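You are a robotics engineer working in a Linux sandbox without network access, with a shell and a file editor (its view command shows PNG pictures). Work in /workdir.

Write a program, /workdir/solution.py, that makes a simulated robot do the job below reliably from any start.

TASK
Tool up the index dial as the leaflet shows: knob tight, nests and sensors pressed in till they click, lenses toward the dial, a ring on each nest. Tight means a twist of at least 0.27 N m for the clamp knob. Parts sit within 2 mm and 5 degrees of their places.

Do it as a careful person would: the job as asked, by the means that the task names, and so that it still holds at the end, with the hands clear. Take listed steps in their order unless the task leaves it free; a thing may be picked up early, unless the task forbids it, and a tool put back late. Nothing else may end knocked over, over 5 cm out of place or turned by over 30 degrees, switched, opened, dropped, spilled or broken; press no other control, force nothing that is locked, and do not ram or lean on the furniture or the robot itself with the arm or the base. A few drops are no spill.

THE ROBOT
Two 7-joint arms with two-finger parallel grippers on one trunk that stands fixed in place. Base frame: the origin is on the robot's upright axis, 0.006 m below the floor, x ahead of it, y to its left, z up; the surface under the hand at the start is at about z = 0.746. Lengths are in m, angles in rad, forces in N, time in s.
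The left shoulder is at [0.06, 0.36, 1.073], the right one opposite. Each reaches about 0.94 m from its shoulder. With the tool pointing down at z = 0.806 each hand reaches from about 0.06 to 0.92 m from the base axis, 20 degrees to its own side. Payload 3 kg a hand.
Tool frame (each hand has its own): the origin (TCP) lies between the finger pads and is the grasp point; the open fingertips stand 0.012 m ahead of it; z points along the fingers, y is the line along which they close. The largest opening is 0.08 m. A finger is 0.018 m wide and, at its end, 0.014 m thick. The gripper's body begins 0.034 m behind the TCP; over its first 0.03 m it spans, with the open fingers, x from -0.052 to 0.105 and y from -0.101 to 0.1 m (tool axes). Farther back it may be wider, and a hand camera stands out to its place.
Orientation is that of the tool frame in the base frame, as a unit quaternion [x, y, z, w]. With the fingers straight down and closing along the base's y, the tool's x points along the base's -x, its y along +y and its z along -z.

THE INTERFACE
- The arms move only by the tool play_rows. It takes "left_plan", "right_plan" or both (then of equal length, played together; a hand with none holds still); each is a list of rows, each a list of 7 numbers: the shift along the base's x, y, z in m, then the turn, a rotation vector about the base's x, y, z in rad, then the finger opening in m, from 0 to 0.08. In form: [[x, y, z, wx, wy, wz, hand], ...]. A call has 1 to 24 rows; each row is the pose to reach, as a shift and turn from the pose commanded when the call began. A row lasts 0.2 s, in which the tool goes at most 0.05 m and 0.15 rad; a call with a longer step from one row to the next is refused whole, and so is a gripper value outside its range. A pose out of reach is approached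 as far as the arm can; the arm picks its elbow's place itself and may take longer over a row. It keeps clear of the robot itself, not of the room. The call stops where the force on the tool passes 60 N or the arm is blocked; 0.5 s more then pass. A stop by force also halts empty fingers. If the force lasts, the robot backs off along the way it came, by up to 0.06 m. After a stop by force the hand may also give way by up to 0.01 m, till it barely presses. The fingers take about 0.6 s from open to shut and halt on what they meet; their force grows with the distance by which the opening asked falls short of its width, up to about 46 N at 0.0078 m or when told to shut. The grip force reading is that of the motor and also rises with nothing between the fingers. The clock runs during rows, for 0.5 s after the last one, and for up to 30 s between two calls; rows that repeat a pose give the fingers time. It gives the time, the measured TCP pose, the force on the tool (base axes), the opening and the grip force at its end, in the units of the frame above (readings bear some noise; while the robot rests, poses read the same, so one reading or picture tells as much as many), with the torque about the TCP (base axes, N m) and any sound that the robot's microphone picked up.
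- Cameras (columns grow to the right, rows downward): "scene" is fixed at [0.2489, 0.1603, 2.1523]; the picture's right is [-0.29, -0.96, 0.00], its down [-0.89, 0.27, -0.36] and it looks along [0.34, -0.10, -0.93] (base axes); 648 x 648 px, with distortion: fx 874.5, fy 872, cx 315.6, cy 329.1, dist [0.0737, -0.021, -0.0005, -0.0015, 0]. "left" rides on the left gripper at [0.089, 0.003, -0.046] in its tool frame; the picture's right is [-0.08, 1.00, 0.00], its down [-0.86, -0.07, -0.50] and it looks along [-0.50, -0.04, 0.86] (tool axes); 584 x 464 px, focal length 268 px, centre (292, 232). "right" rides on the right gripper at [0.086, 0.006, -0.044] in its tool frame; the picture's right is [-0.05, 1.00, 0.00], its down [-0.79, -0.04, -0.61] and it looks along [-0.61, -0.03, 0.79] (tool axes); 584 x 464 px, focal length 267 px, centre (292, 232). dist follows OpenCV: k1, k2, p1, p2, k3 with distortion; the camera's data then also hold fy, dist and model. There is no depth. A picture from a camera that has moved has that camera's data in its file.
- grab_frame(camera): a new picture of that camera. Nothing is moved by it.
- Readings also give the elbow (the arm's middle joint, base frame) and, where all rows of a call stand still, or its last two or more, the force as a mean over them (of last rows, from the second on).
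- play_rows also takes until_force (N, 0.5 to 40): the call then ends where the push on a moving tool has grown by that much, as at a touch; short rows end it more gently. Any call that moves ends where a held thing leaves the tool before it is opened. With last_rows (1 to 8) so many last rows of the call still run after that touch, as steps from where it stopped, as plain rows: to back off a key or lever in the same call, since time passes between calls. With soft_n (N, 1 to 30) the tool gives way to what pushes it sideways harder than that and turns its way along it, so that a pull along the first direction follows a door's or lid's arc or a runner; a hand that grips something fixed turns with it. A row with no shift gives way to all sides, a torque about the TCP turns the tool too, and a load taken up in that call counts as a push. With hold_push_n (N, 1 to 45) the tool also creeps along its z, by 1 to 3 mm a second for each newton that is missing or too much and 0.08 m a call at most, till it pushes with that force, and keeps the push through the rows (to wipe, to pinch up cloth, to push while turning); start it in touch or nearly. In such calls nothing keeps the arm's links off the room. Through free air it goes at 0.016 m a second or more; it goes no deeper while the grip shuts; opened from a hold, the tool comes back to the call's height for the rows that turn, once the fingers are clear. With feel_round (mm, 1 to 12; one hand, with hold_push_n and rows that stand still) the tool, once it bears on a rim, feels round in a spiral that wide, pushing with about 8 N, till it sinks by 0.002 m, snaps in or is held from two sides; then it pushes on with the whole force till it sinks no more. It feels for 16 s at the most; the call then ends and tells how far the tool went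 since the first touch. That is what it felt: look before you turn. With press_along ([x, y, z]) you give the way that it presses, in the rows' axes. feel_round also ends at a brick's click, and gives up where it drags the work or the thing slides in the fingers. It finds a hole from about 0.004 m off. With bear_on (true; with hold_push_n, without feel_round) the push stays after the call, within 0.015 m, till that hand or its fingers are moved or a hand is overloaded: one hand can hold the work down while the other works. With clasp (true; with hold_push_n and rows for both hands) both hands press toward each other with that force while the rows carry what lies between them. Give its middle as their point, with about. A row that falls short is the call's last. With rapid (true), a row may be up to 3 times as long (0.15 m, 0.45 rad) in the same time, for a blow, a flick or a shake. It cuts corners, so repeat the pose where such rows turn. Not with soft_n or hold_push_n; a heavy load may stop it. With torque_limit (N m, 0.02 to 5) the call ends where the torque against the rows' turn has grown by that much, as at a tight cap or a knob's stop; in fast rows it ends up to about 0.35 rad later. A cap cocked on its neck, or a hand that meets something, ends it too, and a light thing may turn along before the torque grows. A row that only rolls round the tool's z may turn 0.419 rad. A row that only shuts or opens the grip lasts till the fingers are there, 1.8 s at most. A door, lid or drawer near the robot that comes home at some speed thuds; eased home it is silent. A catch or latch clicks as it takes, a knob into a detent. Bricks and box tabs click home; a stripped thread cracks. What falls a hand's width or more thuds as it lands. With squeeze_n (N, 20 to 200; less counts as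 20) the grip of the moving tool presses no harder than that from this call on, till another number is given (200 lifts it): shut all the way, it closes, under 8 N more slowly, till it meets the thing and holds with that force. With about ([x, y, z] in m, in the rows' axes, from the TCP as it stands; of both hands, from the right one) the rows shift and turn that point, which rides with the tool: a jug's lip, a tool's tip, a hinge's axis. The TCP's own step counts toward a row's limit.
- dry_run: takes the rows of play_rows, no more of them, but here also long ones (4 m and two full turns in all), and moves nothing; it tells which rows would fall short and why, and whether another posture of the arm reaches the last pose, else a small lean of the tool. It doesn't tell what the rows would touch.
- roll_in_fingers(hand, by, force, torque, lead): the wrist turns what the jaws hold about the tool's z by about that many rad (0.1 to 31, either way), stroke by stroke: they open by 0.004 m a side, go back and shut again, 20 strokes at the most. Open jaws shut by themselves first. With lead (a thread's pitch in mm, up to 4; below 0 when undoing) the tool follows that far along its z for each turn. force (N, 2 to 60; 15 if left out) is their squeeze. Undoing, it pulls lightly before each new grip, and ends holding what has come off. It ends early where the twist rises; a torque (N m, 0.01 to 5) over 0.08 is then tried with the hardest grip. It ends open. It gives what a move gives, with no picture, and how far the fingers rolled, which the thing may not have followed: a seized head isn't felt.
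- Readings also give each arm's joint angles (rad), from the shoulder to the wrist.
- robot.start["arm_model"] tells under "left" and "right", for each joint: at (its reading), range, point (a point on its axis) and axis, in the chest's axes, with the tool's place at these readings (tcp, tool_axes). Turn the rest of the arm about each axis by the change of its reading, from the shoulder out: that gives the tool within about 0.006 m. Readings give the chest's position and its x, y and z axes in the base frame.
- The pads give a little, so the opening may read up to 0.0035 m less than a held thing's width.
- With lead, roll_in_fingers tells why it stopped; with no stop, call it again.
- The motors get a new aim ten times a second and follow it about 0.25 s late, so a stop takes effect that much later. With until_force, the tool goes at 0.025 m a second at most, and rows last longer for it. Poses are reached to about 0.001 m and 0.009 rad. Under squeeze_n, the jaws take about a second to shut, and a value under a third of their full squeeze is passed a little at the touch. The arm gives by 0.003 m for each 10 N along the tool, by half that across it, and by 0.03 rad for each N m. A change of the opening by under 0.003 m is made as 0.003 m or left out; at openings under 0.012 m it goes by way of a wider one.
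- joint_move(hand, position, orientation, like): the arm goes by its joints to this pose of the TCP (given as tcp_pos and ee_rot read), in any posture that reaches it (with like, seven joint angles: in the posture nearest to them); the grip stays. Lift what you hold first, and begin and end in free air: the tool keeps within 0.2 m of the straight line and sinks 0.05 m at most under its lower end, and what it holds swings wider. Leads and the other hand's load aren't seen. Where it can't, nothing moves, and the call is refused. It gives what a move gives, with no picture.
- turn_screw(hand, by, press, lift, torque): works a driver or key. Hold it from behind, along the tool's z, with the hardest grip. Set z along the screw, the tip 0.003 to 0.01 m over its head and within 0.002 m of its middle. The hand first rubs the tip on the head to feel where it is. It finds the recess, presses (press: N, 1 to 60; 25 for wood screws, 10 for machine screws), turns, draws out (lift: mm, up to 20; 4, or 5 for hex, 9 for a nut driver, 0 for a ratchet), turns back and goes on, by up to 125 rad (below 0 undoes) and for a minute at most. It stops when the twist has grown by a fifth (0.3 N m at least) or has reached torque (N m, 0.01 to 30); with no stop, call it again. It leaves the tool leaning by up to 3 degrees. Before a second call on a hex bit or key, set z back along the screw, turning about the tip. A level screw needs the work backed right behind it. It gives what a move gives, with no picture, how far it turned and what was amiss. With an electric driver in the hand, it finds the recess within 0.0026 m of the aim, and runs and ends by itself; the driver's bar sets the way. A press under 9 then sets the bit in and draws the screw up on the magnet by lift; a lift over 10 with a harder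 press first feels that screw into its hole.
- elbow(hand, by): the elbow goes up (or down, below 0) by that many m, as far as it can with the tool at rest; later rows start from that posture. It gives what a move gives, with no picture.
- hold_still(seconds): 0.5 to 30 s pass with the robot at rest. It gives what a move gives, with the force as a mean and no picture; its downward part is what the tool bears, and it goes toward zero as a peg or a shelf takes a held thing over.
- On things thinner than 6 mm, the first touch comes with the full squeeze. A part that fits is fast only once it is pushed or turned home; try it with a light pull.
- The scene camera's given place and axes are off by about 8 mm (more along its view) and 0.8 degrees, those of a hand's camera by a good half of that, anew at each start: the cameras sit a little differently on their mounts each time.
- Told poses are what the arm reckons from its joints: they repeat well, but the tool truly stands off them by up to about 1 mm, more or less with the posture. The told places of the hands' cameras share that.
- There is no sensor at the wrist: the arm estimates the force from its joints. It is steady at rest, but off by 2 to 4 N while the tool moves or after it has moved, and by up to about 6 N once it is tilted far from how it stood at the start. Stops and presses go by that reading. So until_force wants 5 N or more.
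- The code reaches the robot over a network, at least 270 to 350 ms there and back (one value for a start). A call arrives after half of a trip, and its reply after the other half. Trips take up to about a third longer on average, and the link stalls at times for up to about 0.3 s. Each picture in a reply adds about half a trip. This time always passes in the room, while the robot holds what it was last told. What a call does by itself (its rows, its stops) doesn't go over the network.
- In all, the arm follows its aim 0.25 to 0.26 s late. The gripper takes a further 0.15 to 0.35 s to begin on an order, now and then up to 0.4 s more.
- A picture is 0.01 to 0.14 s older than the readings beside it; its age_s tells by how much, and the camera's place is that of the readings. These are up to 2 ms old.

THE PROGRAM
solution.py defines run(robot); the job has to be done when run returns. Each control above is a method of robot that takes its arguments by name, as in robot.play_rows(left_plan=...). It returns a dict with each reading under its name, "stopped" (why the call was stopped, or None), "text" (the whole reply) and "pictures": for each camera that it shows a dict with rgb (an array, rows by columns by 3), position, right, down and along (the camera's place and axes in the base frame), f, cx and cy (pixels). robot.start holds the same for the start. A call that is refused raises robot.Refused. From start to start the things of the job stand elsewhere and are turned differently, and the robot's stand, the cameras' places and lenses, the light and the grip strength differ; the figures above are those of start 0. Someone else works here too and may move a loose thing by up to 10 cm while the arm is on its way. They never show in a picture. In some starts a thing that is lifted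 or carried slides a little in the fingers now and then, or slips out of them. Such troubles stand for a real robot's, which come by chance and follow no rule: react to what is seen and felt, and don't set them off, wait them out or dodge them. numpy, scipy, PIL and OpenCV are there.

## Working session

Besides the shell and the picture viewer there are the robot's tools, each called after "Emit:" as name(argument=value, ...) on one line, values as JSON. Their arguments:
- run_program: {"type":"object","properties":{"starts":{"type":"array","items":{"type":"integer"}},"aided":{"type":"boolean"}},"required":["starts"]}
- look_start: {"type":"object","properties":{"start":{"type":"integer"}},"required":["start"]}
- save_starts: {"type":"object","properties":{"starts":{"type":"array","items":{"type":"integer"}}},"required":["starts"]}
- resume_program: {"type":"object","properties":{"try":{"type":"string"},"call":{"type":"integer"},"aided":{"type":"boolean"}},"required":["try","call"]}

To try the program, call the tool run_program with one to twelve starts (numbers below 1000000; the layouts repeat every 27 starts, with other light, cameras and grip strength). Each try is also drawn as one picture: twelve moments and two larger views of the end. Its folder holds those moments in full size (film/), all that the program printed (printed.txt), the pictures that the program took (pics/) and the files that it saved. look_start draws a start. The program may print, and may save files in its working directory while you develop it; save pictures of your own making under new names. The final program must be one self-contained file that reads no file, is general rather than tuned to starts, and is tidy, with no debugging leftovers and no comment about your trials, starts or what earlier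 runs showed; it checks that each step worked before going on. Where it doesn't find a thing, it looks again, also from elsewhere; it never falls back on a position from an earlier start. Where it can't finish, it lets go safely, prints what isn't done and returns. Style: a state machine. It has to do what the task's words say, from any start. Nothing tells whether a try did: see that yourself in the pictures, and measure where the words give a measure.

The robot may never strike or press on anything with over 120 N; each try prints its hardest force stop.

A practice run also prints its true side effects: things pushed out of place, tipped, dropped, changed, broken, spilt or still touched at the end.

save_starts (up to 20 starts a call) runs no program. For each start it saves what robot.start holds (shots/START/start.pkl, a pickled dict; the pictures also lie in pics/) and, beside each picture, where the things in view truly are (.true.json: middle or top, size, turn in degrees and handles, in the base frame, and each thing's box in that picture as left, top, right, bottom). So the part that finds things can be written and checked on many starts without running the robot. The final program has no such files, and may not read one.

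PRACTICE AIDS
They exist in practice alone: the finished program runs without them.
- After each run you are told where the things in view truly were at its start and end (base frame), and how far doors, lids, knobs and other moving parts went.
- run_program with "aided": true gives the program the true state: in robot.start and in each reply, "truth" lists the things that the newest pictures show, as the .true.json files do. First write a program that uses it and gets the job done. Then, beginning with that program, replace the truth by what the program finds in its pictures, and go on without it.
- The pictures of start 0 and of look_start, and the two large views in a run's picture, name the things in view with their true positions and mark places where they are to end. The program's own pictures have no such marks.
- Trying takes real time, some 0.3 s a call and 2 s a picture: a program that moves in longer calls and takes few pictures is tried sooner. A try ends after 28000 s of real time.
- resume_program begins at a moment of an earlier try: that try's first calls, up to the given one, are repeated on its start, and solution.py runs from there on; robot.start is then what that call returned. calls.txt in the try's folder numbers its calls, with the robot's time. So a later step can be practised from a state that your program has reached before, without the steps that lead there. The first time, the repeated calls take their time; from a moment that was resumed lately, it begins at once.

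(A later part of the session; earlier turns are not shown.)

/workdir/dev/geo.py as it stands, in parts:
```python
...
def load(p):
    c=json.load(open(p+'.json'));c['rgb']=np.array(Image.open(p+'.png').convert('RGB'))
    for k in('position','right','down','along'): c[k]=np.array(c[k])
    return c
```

View /workdir/pics/m.png

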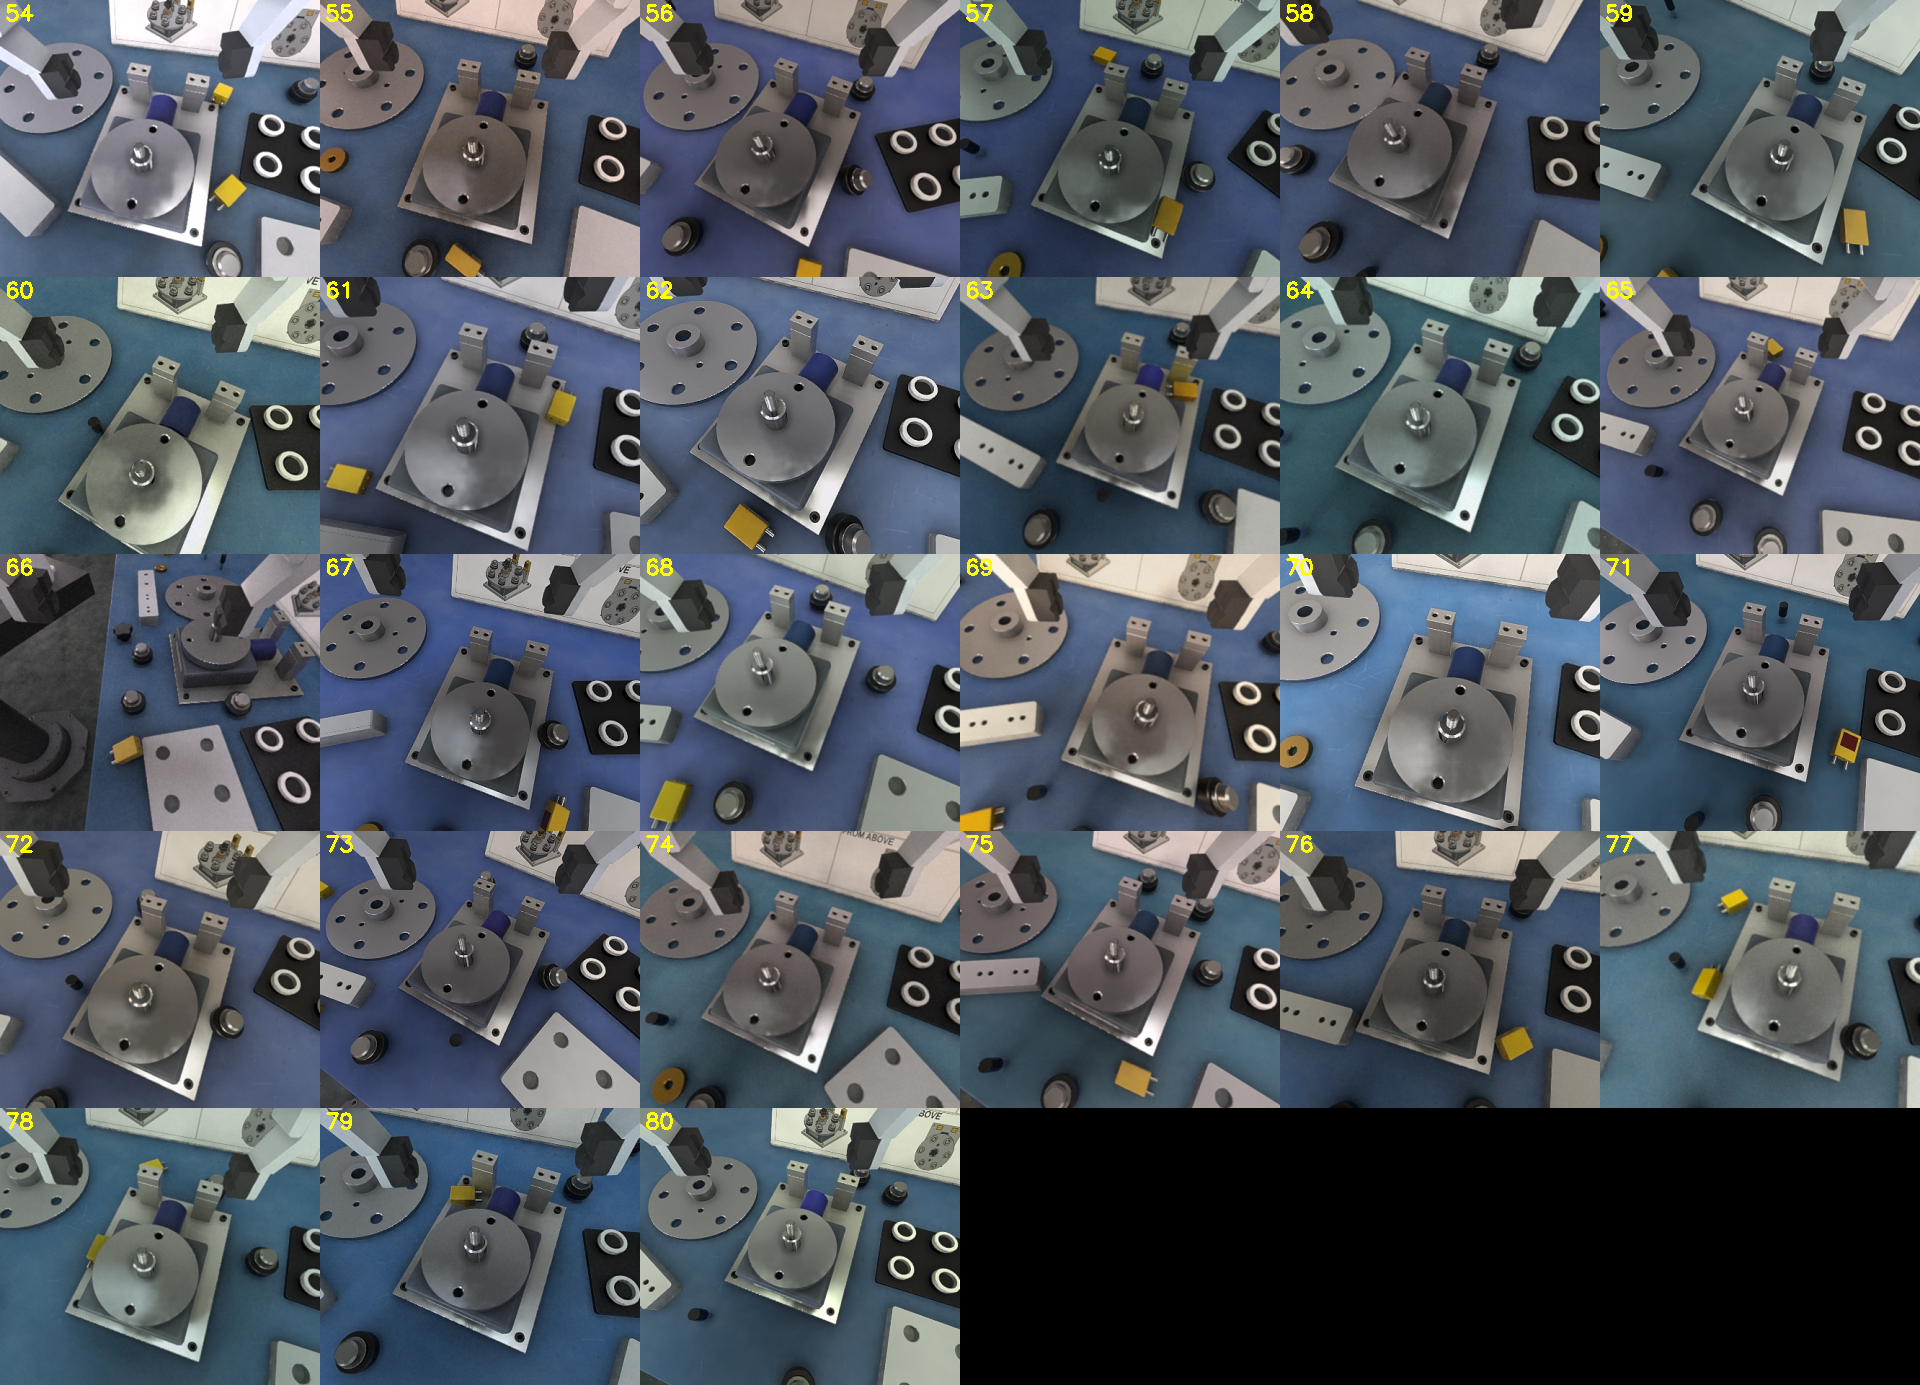

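```bash
cd /workdir && ls && ls dev src data runs && cat src/p1_geometry.py
```

```text
data
dev
pics
runs
shots
solution.py
src
start0
tools_truth.py
data:
s54.pkl
s55.pkl
s56.pkl
s57.pkl
s58.pkl
s59.pkl
s60.pkl
s61.pkl
s62.pkl
s63.pkl
s64.pkl
s65.pkl
s66.pkl
s67.pkl
s68.pkl
s69.pkl
s70.pkl
s71.pkl
s72.pkl
s73.pkl
s74.pkl
s75.pkl
s76.pkl
s77.pkl
s78.pkl
s79.pkl
s80.pkl

dev:
base0.py
base1.py
cal0.py
cal5.pkl
collect.py
e5
geo.py
meas.py
mont.py

runs:
003_start2
004_start5
005_start5
006_start5
007_start5
008_start54
008_start55
008_start56
008_start57
008_start58
008_start59
008_start60
008_start61
008_start62
009_start63
009_start64
009_start65
009_start66
009_start67
009_start68
009_start69
009_start70
009_start71
010_start72
010_start73
010_start74
010_start75
010_start76
010_start77
010_start78
010_start79
010_start80

src:
p1_geometry.py
import itertools

import cv2
import numpy as np
from scipy.optimize import least_squares
from scipy.spatial.transform import Rotation

# ---------------------------------------------------------------------------
# Poses: 4 x 4 matrices, in metres
# ---------------------------------------------------------------------------

X, Y, Z = np.eye(3)
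MM = 0.001
DEG = np.pi / 180
FINGERS_DOWN = np.diag([-1.0, 1.0, -1.0, 1.0])
norm = np.linalg.norm
inv = np.linalg.inv


def pose_of(position=(0, 0, 0), turn=(0, 0, 0)):
    """The pose at a position, turned by a rotation vector."""
    pose = np.eye(4)
    pose[:3, :3] = cv2.Rodrigues(np.array(turn, float))[0]
    pose[:3, 3] = position
    return pose


def turn_by(axis, angle):
    return pose_of(turn=np.asarray(axis) * angle)


def shifted(pose, by):
    return pose_of(by) @ pose


def put_at(pose, position):
    return shifted(pose, position - pose[:3, 3])


def turn_between(first, second):
    """The rotation vector that takes the first pose's axes to the second's."""
    return Rotation.from_matrix(second[:3, :3] @ first[:3, :3].T).as_rotvec()


def swing(first, second):
    """The shortest rotation vector that takes one unit vector to another."""
    axis = np.cross(first, second)
    angle = np.arctan2(norm(axis), first @ second)
    return unit(axis) * angle if norm(axis) > 1e-9 else X * angle


def carry(pose, points):
    return points @ pose[:3, :3].T + pose[:3, 3]


def unit(vectors):
    return vectors / (norm(vectors, axis=-1, keepdims=True) + 1e-12)


def wrap(angle):
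    return (angle + np.pi) % (2 * np.pi) - np.pi


def bearing(vector):
    return np.arctan2(vector[1], vector[0])


def heading(angle):
    return np.array([np.cos(angle), np.sin(angle), 0.0])


def tilt_of(pose):
    return np.arccos(np.clip(pose[2, 2], -1, 1))


def eye_pose(position, yaw, pitch):
    """A hand camera that faces along yaw, raised from straight down by pitch."""
    along = heading(yaw) * np.sin(pitch) - Z * np.cos(pitch)
    right = heading(yaw + np.pi / 2)
    pose = pose_of(position)
    pose[:3, :3] = np.c_[right, np.cross(along, right), along]
    return pose
```

```bash
cd /workdir && cat dev/collect.py && cat dev/cal0.py && cat dev/meas.py && cat dev/mont.py && cat tools_truth.py
```

```text
import pickle
def told_pose(picture):
    pose=pose_of(picture['position']);pose[:3,:3]=Rotation.from_matrix(np.c_[picture['right'],picture['down'],picture['along']]).as_matrix();return pose
class Arm:
    def __init__(s,robot,name):
        s.robot=robot;s.name=name;s.side=1 if name=='left' else -1;s.shoulder=np.array([.06,.36*s.side,1.073]);s.read(robot.start);s.aim=s.pose;s.g=.08
        s.mount=inv(s.pose)@told_pose(robot.start['pictures'][name])
    def read(s,o):
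        s.o={k:v for k,v in o.items() if k not in('pictures','left','right','scene')};s.pose=pose_of(o[s.name+'_tcp_pos'],Rotation.from_quat(o[s.name+'_ee_rot']).as_rotvec())
    def split(s,p):
        lean=swing(-Z,p[:3,2]);yaw=bearing(-(pose_of(turn=-lean)@p)[:3,0]);mid=bearing(p[:3,3]-s.shoulder)-s.side*np.pi/4
        return np.r_[p[:3,3],lean,mid+wrap(yaw-mid)]
    def go(s,goal):
        a,b=s.split(s.aim),s.split(goal);d=b-a;n=int(max(norm(d[:3])/.045,(norm(d[3:6])+abs(d[6]))/.14))+1
        P=[pose_of(q[:3],q[3:6])@turn_by(Z,q[6])@FINGERS_DOWN for q in np.linspace(a,b,n+1)[1:]]
        for i in range(0,n,20):
            rows=[[*(p[:3,3]-s.aim[:3,3]),*turn_between(s.aim,p),s.g] for p in P[i:i+20]]
            o=s.robot.play_rows(**{s.name+'_plan':np.array(rows).tolist()});s.read(o);s.aim=P[i:i+20][-1]
            if o['stopped'] or norm(s.aim[:3,3]-s.pose[:3,3])>.004: MSG.append((s.name,goal[:3,3].round(3),o['text']));s.aim=s.pose;break
LOG=[];MSG=[]
def run(robot):
    arms=[Arm(robot,'left'),Arm(robot,'right')];mid=(arms[0].pose[1,3]+arms[1].pose[1,3])/2
    T=robot.start['truth'];plate=[t for t in T if t['name']=='dial plate'][0];z=plate['foot_top_z'][0];pc=np.array(plate['centre'])
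    rc=np.mean([t['centre'] for t in T if t['name']=='sample ring'],0);ey=unit((pc-rc)*[1,1,0]);ex=np.cross(ey,Z);B=(pc+rc)/2-ex*.06;B[2]=z+.05
    def shot(A,tag):
        o=robot.grab_frame(camera=A.name);LOG.append((A.name,tag,A.o,o['pictures'][A.name],o['truth']))
    def park(A): A.go(pose_of([.28,.62*A.side,1.08])@FINGERS_DOWN)
    park(arms[1])
    for A in arms:
        for x,y,h,yaw,pitch in [(.58,.10,1.15,70,15),(.60,.15,1.12,0,30),(.33,.12,1.13,0,20),(.40,.25,1.10,-30,55),(.33,.42,1.13,-20,20),(.58,.50,1.12,-90,25)]:
            A.go(eye_pose([x,mid+y*A.side,h],yaw*DEG*A.side,pitch*DEG)@inv(A.mount));shot(A,'survey')
        for yaw,pitch in ((-95,35),(-20,25)):
            e=eye_pose(B,bearing(ex)+yaw*DEG*A.side,pitch*DEG);A.go(shifted(e,-e[:3,2]*.21)@inv(A.mount));shot(A,'base')
        for t in T:
            c=np.array(t['centre'])
            if (c[1]>0)==(A.side>0) and (t['name']=='ring sensor' or t['tilt']>3):
                d=(c-A.shoulder)*[1,1,0];p=A.shoulder+unit(d)*min(norm(d),.79);p[2]=z+(.125 if norm((c-B)[:2])<.2 else .09)
                A.g=.04;A.go(pose_of(p+Z*.08,Z*bearing(d))@FINGERS_DOWN);A.go(pose_of(p,Z*bearing(d))@FINGERS_DOWN);shot(A,'hover');A.go(shifted(A.aim,Z*.08))
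        if A.side>0: A.go(put_at(A.aim,[*A.aim[:2,3],1.0]));park(A)
    pickle.dump(dict(start=robot.start,log=LOG,msg=MSG),open('log.pkl','wb'))
import pickle,numpy as np,cv2,itertools,time
from scipy.spatial.transform import Rotation as Rot
from scipy.optimize import least_squares
log=pickle.load(open('runs/005_start5/log.pkl','rb'))
sift=cv2.SIFT_create(contrastThreshold=0.02)
V=[]
for n,o,c in log:
    g=cv2.cvtColor(c['rgb'],cv2.COLOR_RGB2GRAY)
    k,d=sift.detectAndCompute(g,None)
    R=Rot.from_matrix(np.c_[c['right'],c['down'],c['along']]).as_matrix()
    uv=np.array([q.pt for q in k])-0.25
    V.append(dict(h=int(n=='right'),R=R,p=c['position'],uv=uv,d=np.sqrt(d/d.sum(1,keepdims=True)),f=c['f'],c=np.array([c['cx'],c['cy']]),sz=np.array([q.size for q in k])))
def pose(v,x):
    d=x[6*v['h']:6*v['h']+6]
    return v['R']@Rot.from_rotvec(d[3:]).as_matrix(),v['p']+v['R']@d[:3]
def epi(a,b,ua,ub,x):
    Ra,pa=pose(a,x);Rb,pb=pose(b,x)
    o=x[12:14] if len(x)>12 else 0; s=1+x[14] if len(x)>14 else 1
    ra=np.c_[(ua-a['c']-o)/a['f']/s,np.ones(len(ua))]@Ra.T;rb=np.c_[(ub-b['c']-o)/b['f']/s,np.ones(len(ub))]@Rb.T
    t=pb-pa;la=np.cross(t,rb)@Ra;lb=np.cross(ra,t)@Rb
    e=np.einsum('ij,ij->i',ra,np.cross(t,rb))
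    return e/np.sqrt((la[:,:2]**2).sum(1)/a['f']**2+(lb[:,:2]**2).sum(1)/b['f']**2)
bf=cv2.BFMatcher();M=[]
for i,j in itertools.combinations(range(len(V)),2):
    a,b=V[i],V[j]
    if np.linalg.norm(a['p']-b['p'])<0.02: continue
    m=[(p.queryIdx,p.trainIdx) for p,q in bf.knnMatch(a['d'],b['d'],k=2) if p.distance<0.7*q.distance]
    if len(m)<8: continue
    m=np.array(m);ua,ub=a['uv'][m[:,0]],b['uv'][m[:,1]]
    ok=(np.abs(epi(a,b,ua,ub,np.zeros(12)))<15)&(np.linalg.norm(ua-ub,axis=1)>4)
    if ok.sum()>=8: M.append((i,j,ua[ok],ub[ok]))
print(len(M),sum(len(m[2]) for m in M))
for nx in (15,12):
  x=np.zeros(nx)
  for sc in (4,1.5,0.5):
    r=least_squares(lambda x:np.concatenate([epi(V[i],V[j],ua,ub,x) for i,j,ua,ub in M]),x,loss='cauchy',f_scale=sc,x_scale='jac');x=r.x
  print(np.round(x[:12]*1000,2),x[12:],np.median(np.abs(r.fun)),(np.abs(r.fun)<1).mean())
pickle.dump(x,open('dev/cal5.pkl','wb'))
for i,j,ua,ub in M[:40]:
    e=epi(V[i],V[j],ua,ub,x);k=np.abs(e)<2;print((i,j,len(e),k.sum().item(),round(np.median(e[k]).item(),2) if k.any() else 0),end=' ')
import pickle,numpy as np,cv2
from scipy.spatial.transform import Rotation as Rot
from scipy.optimize import least_squares, minimize
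from scipy.ndimage import map_coordinates
from PIL import Image
log=pickle.load(open('/workdir/runs/005_start5/log.pkl','rb'))+pickle.load(open('/workdir/runs/007_start5/log.pkl','rb'))+pickle.load(open('/workdir/runs/006_start5/log.pkl','rb'))
x=np.array([0.01,.54,.83,-12.14,-3.58-0.7,6.62,.59,-3.34,-10.34,-2.77,-14.06-0.7,6.18])/1000
V=[]
for n,o,c in log:
    R=Rot.from_matrix(np.c_[c['right'],c['down'],c['along']]).as_matrix();d=x[6:] if n=='right' else x[:6]
    V.append(dict(n=n,o=o,R=R@Rot.from_rotvec(d[3:]).as_matrix(),p=c['position']+R@d[:3],f=c['f'],c=np.array([291.5,231.5]),rgb=c['rgb']))
def proj(v,P):
    q=(np.asarray(P)-v['p'])@v['R'];return q[...,:2]/q[...,2:]*v['f']+v['c']
def ray(v,u): return v['R']@np.r_[(np.array(u)-v['c'])/v['f'],1]
def tri(obs):
    A=np.zeros((3,3));b=np.zeros(3)
    for i,u in obs:
        d=ray(V[i],u);d/=np.linalg.norm(d);M=np.eye(3)-np.outer(d,d);A+=M;b+=M@V[i]['p']
    return np.linalg.solve(A,b)
def plane(v,o,ex,ey,w,h,res,grid=0.005):
    a=(np.arange(int(w/res))+.5)*res-w/2;b=h/2-(np.arange(int(h/res))+.5)*res
    P=np.array(o)+a[None,:,None]*np.array(ex)+b[:,None,None]*np.array(ey)
    uv=proj(v,P).astype(np.float32);im=cv2.remap(v['rgb'],uv[...,0],uv[...,1],cv2.INTER_CUBIC)
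    im=(255*(im/255.)**0.7).astype(np.uint8)
    if grid:
        for i in range(-int(w/2/grid),int(w/2/grid)+1):
            for j in range(-int(h/2/grid),int(h/2/grid)+1):
                cv2.circle(im,(int((i*grid+w/2)/res),int((h/2-j*grid)/res)),2 if i==0 and j==0 else 1,(255,0,0) if i%2==0 and j%2==0 else (0,255,0),-1)
    return im
def ori(i,X,Y,k):  # montage coordinates -> picture
    return i,(583-((X-642*(k%3))/1.1),463-((Y-510*(k//3))/1.1))
import sys
from PIL import Image, ImageDraw
def mont(files,out,cols=3,rot=0,scale=1,crop=None):
    ims=[]
    for f in files:
        im=Image.open(f).convert('RGB')
        if crop: im=im.crop(crop)
        im=im.rotate(rot)
        im=im.resize((int(im.width*scale),int(im.height*scale)),Image.LANCZOS)
        ImageDraw.Draw(im).text((3,3),f[-28:],fill=(255,255,0)); ims.append(im)
    w=max(i.width for i in ims);h=max(i.height for i in ims)
    cols=min(cols,len(ims))
    M=Image.new('RGB',(w*cols,h*((len(ims)+cols-1)//cols)))
    for k,i in enumerate(ims): M.paste(i,(w*(k%cols),h*(k//cols)))
    M.save(out)
if __name__=='__main__':
    import argparse
    a=argparse.ArgumentParser();a.add_argument('f',nargs='+');a.add_argument('-c',type=int,default=3);a.add_argument('-r',type=int,default=0);a.add_argument('-s',type=float,default=1);a.add_argument('-o',default='pics/m.png');a.add_argument('--crop',type=int,nargs=4)
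    a=a.parse_args();mont(a.f,a.o,a.c,a.r,a.s,a.crop)
import json,sys,glob
def truth(s):
    out=[]
    for c in ['scene','left','right']:
        d=json.load(open(f'shots/{s}/pics/000_{c}.true.json'))
        for t in d['things']:
            k=(t['name'],tuple(t.get('centre',t.get('top',[]))))
            if k not in [(o['name'],tuple(o.get('centre',o.get('top',[])))) for o in out]: out.append(t)
    return out
if __name__=='__main__':
    for s in sys.argv[1:]:
        print('--',s)
        for t in truth(s):
            print({k:v for k,v in t.items() if k!='box'})
```

View /workdir/start0/pics/000_scene.png

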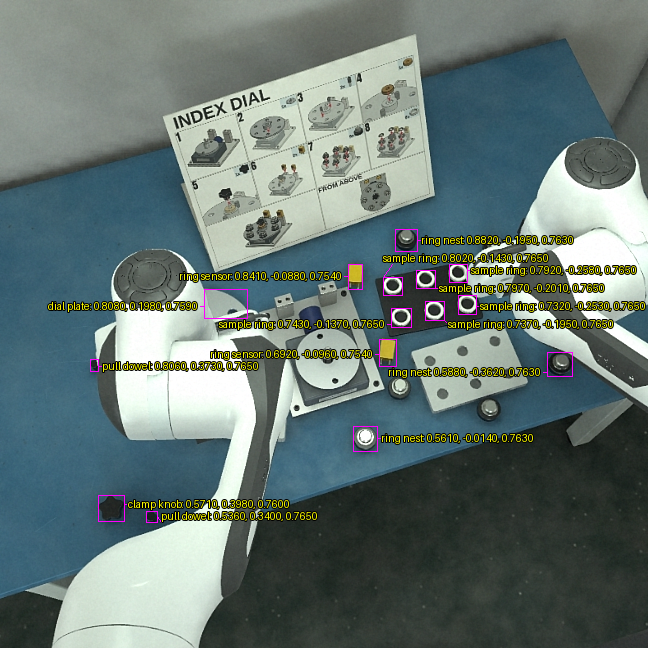

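```bash
cd /workdir && cat > dev/show.py <<'E'
import sys,pickle,numpy as np
from PIL import Image
s=int(sys.argv[1]);idx=eval(sys.argv[2]);sc=float(sys.argv[3]) if len(sys.argv)>3 else .8;cols=int(sys.argv[4]) if len(sys.argv)>4 else 4
D=pickle.load(open(f'data/s{s}.pkl','rb'));L=D['log']
print([(i,l[0][0],l[1][0]) for i,l in enumerate(L)])
if isinstance(idx,str): idx=[i for i,l in enumerate(L) if l[1][0] in idx]
ims=[Image.fromarray(L[i][3]['rgb']).rotate(180).resize((int(584*sc),int(464*sc)),Image.LANCZOS) for i in idx]
w,h=ims[0].size;M=Image.new('RGB',(w*cols,h*((len(ims)+cols-1)//cols)))
for k,i in enumerate(ims): M.paste(i,(w*(k%cols),h*(k//cols)))
M.save('pics/m.png')
E
python dev/show.py 54 "'s'" 0.85 && python - <<'E'
import pickle
D=pickle.load(open('/workdir/data/s54.pkl','rb'))
for t in D['start']['truth']: print(t)
print(D['start'].keys()); print(D['start']['arm_model'])
print({k:(v if k!='rgb' else v.shape) for k,v in D['start']['pictures']['scene'].items()})
E
```

```text
[(0, 'l', 's'), (1, 'l', 's'), (2, 'l', 's'), (3, 'l', 's'), (4, 'l', 's'), (5, 'l', 's'), (6, 'l', 'b'), (7, 'l', 'b'), (8, 'r', 's'), (9, 'r', 's'), (10, 'r', 's'), (11, 'r', 's'), (12, 'r', 's'), (13, 'r', 's'), (14, 'r', 'b'), (15, 'r', 'b'), (16, 'r', 'h'), (17, 'r', 'h')]
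{'name': 'dial plate', 'centre': [0.808, 0.199, 0.759], 'size': [0.19, 0.19, 0.026], 'yaw': -4.0, 'tilt': 0, 'foot_top_z': [0.746, 0.772]}
{'name': 'pull dowel', 'centre': [0.536, 0.341, 0.765], 'size': [0.014, 0.014, 0.038], 'yaw': 19.0, 'tilt': 0, 'foot_top_z': [0.746, 0.784]}
{'name': 'pull dowel', 'centre': [0.806, 0.373, 0.765], 'size': [0.014, 0.014, 0.038], 'yaw': -74.0, 'tilt': 0, 'foot_top_z': [0.746, 0.784]}
{'name': 'thick washer', 'centre': [0.535, 0.215, 0.75], 'size': [0.034, 0.034, 0.009], 'yaw': 172.0, 'tilt': 0, 'foot_top_z': [0.746, 0.755]}
{'name': 'sample ring', 'centre': [0.743, -0.137, 0.765], 'size': [0.032, 0.032, 0.007], 'yaw': -110.0, 'tilt': 0, 'foot_top_z': [0.762, 0.769]}
{'name': 'sample ring', 'centre': [0.802, -0.143, 0.765], 'size': [0.032, 0.032, 0.007], 'yaw': -9.0, 'tilt': 0, 'foot_top_z': [0.762, 0.769]}
{'name': 'sample ring', 'centre': [0.737, -0.195, 0.765], 'size': [0.032, 0.032, 0.007], 'yaw': 175.0, 'tilt': 0, 'foot_top_z': [0.762, 0.769]}
{'name': 'sample ring', 'centre': [0.797, -0.2, 0.765], 'size': [0.032, 0.032, 0.007], 'yaw': -82.0, 'tilt': 0, 'foot_top_z': [0.762, 0.769]}
{'name': 'sample ring', 'centre': [0.732, -0.253, 0.765], 'size': [0.032, 0.032, 0.007], 'yaw': -100.0, 'tilt': 0, 'foot_top_z': [0.762, 0.769]}
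{'name': 'sample ring', 'centre': [0.792, -0.258, 0.765], 'size': [0.032, 0.032, 0.007], 'yaw': -27.0, 'tilt': 0, 'foot_top_z': [0.762, 0.769]}
{'name': 'ring sensor', 'centre': [0.697, -0.093, 0.754], 'size': [0.024, 0.016, 0.044], 'yaw': 54.0, 'tilt': 90, 'foot_top_z': [0.746, 0.762]}
{'name': 'ring sensor', 'centre': [0.841, -0.07, 0.76], 'size': [0.024, 0.016, 0.044], 'yaw': 75.0, 'tilt': 108, 'foot_top_z': [0.746, 0.774]}
{'name': 'clamp knob', 'centre': [0.571, 0.398, 0.76], 'size': [0.037, 0.038, 0.029], 'yaw': -9.0, 'tilt': 0, 'foot_top_z': [0.746, 0.775]}
{'name': 'ring nest', 'centre': [0.588, -0.362, 0.763], 'size': [0.038, 0.038, 0.034], 'yaw': -170.0, 'tilt': 0, 'foot_top_z': [0.746, 0.78]}
{'name': 'ring nest', 'centre': [0.882, -0.195, 0.763], 'size': [0.038, 0.038, 0.034], 'yaw': 142.0, 'tilt': 0, 'foot_top_z': [0.746, 0.78]}
{'name': 'ring nest', 'centre': [0.561, -0.014, 0.763], 'size': [0.038, 0.038, 0.034], 'yaw': -48.0, 'tilt': 0, 'foot_top_z': [0.746, 0.78]}
dict_keys(['stopped', 'text', 't', 'left_tcp_pos', 'left_ee_rot', 'left_wrist_force', 'left_torque', 'left_finger_gap', 'left_gripper_force', 'left_joint angles', 'left_elbow', 'right_tcp_pos', 'right_ee_rot', 'right_wrist_force', 'right_torque', 'right_finger_gap', 'right_gripper_force', 'right_joint angles', 'right_elbow', 'chest position', 'chest axes', 'truth', 'pictures', 'arm_model'])
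{'left': {'at': [0.1028, 0.04276, 0.06842, 1.84481, -0.00384, 1.25489, 0.17087], 'range': [[-2.86234, 2.86234], [-1.72788, 1.72788], [-2.86234, 2.86234], [0.10472, 3.03687], [-2.86234, 2.86234], [-0.57596, 3.12414], [-3.64774, 2.07694]], 'point': [[0.06, 0.36, 0.0], [0.06, 0.36, 0.0], [0.0734, 0.3586, 0.3157], [0.1547, 0.3446, 0.3122], [0.5395, 0.278, 0.271], [0.5395, 0.278, 0.271], [0.6262, 0.263, 0.164]], 'axis': [[0.0, 0.0, -1.0], [0.1026, 0.9947, 0.0], [-0.0425, 0.0044, -0.9991], [0.1702, 0.9854, -0.0029], [-0.9363, 0.1627, 0.3114], [0.1714, 0.9852, 0.0008], [0.0005, -0.0009, 1.0]], 'slides': [False, False, False, False, False, False, False], 'tcp': [0.6261, 0.263, 0.064], 'tool_axes': [[-1.0, 0.0014, 0.0005], [0.0015, 1.0, 0.0009], [-0.0005, 0.0009, -1.0]]}, 'right': {'at': [0.11327, 0.02094, 0.08988, 1.89141, -0.00192, 1.22889, 0.20333], 'range': [[-2.86234, 2.86234], [-1.72788, 1.72788], [-2.86234, 2.86234], [0.10472, 3.03687], [-2.86234, 2.86234], [-0.57596, 3.12414], [-3.64774, 2.07694]], 'point': [[0.06, -0.36, 0.0], [0.06, -0.36, 0.0], [0.0666, -0.3593, 0.3159], [0.1474, -0.3426, 0.3142], [0.5288, -0.2639, 0.2634], [0.5288, -0.2639, 0.2634], [0.615, -0.2461, 0.1564]], 'axis': [[0.0, 0.0, 1.0], [-0.1131, 0.9936, 0.0], [0.0208, 0.0024, 0.9998], [-0.2019, 0.9794, 0.0019], [0.9228, 0.1908, -0.3348], [-0.2025, 0.9793, 0.0001], [0.0004, 0.0001, -1.0]], 'slides': [False, False, False, False, False, False, False], 'tcp': [0.615, -0.246, 0.0564], 'tool_axes': [[-1.0, -0.0005, -0.0004], [-0.0005, 1.0, 0.0001], [0.0004, 0.0001, -1.0]]}}
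{'position': array([ 0.4215, -0.7131,  1.4661]), 'right': array([ 0.9471, -0.321 ,  0.    ]), 'down': array([-0.2121, -0.6258, -0.7506]), 'along': array([ 0.2409,  0.7109, -0.6608]), 'f': 605.7, 'cx': 313.6, 'cy': 317.9, 'fy': 604.8, 'dist': array([ 0.1   , -0.0154, -0.0014, -0.0003,  0.    ]), 'model': 'radial', 'age_s': 0.053, 'rgb': (648, 648, 3)}
```

View /workdir/pics/m.png

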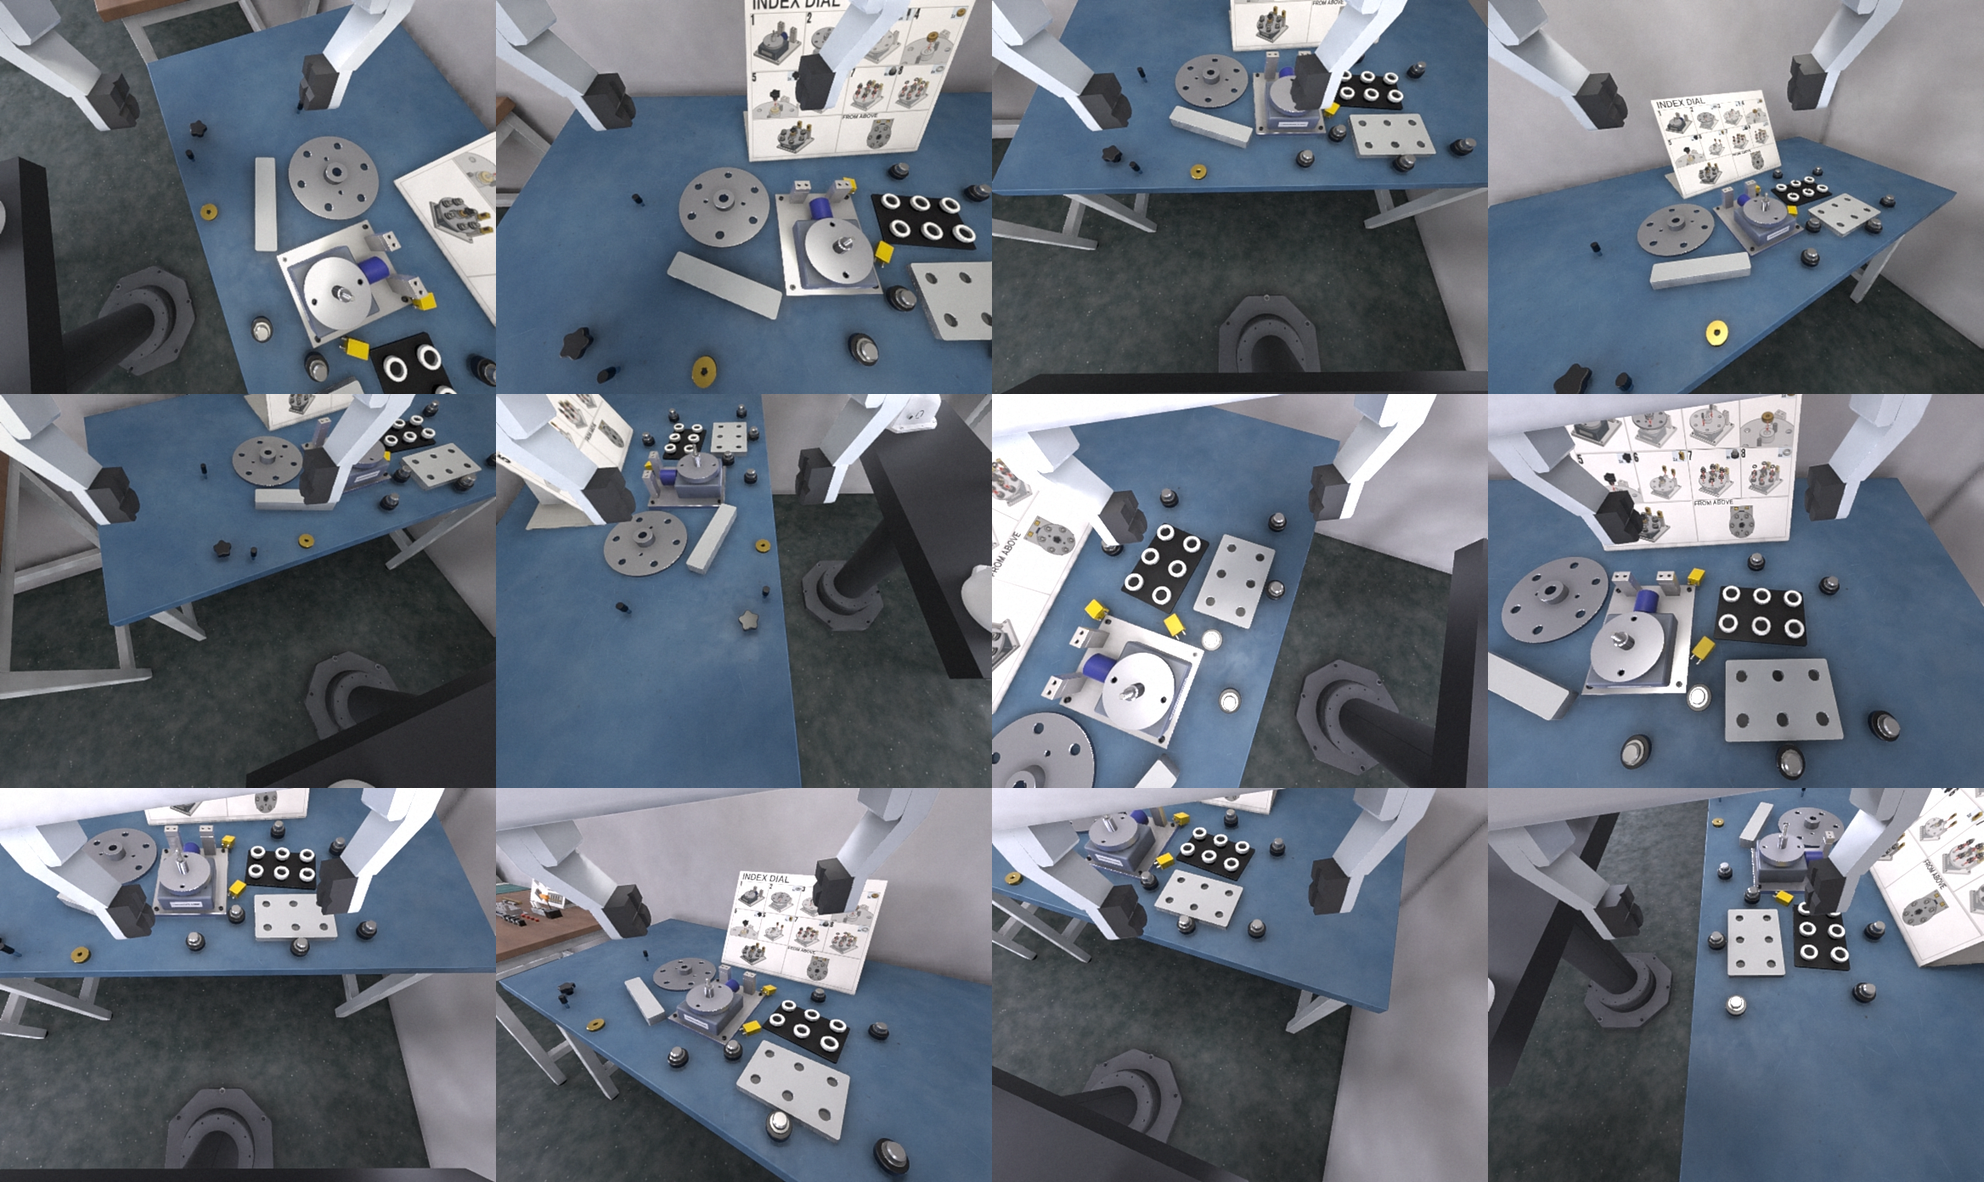

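```bash
cd /workdir && python dev/show.py 54 "'bh'" 1.1 3
```

```text
[(0, 'l', 's'), (1, 'l', 's'), (2, 'l', 's'), (3, 'l', 's'), (4, 'l', 's'), (5, 'l', 's'), (6, 'l', 'b'), (7, 'l', 'b'), (8, 'r', 's'), (9, 'r', 's'), (10, 'r', 's'), (11, 'r', 's'), (12, 'r', 's'), (13, 'r', 's'), (14, 'r', 'b'), (15, 'r', 'b'), (16, 'r', 'h'), (17, 'r', 'h')]
```

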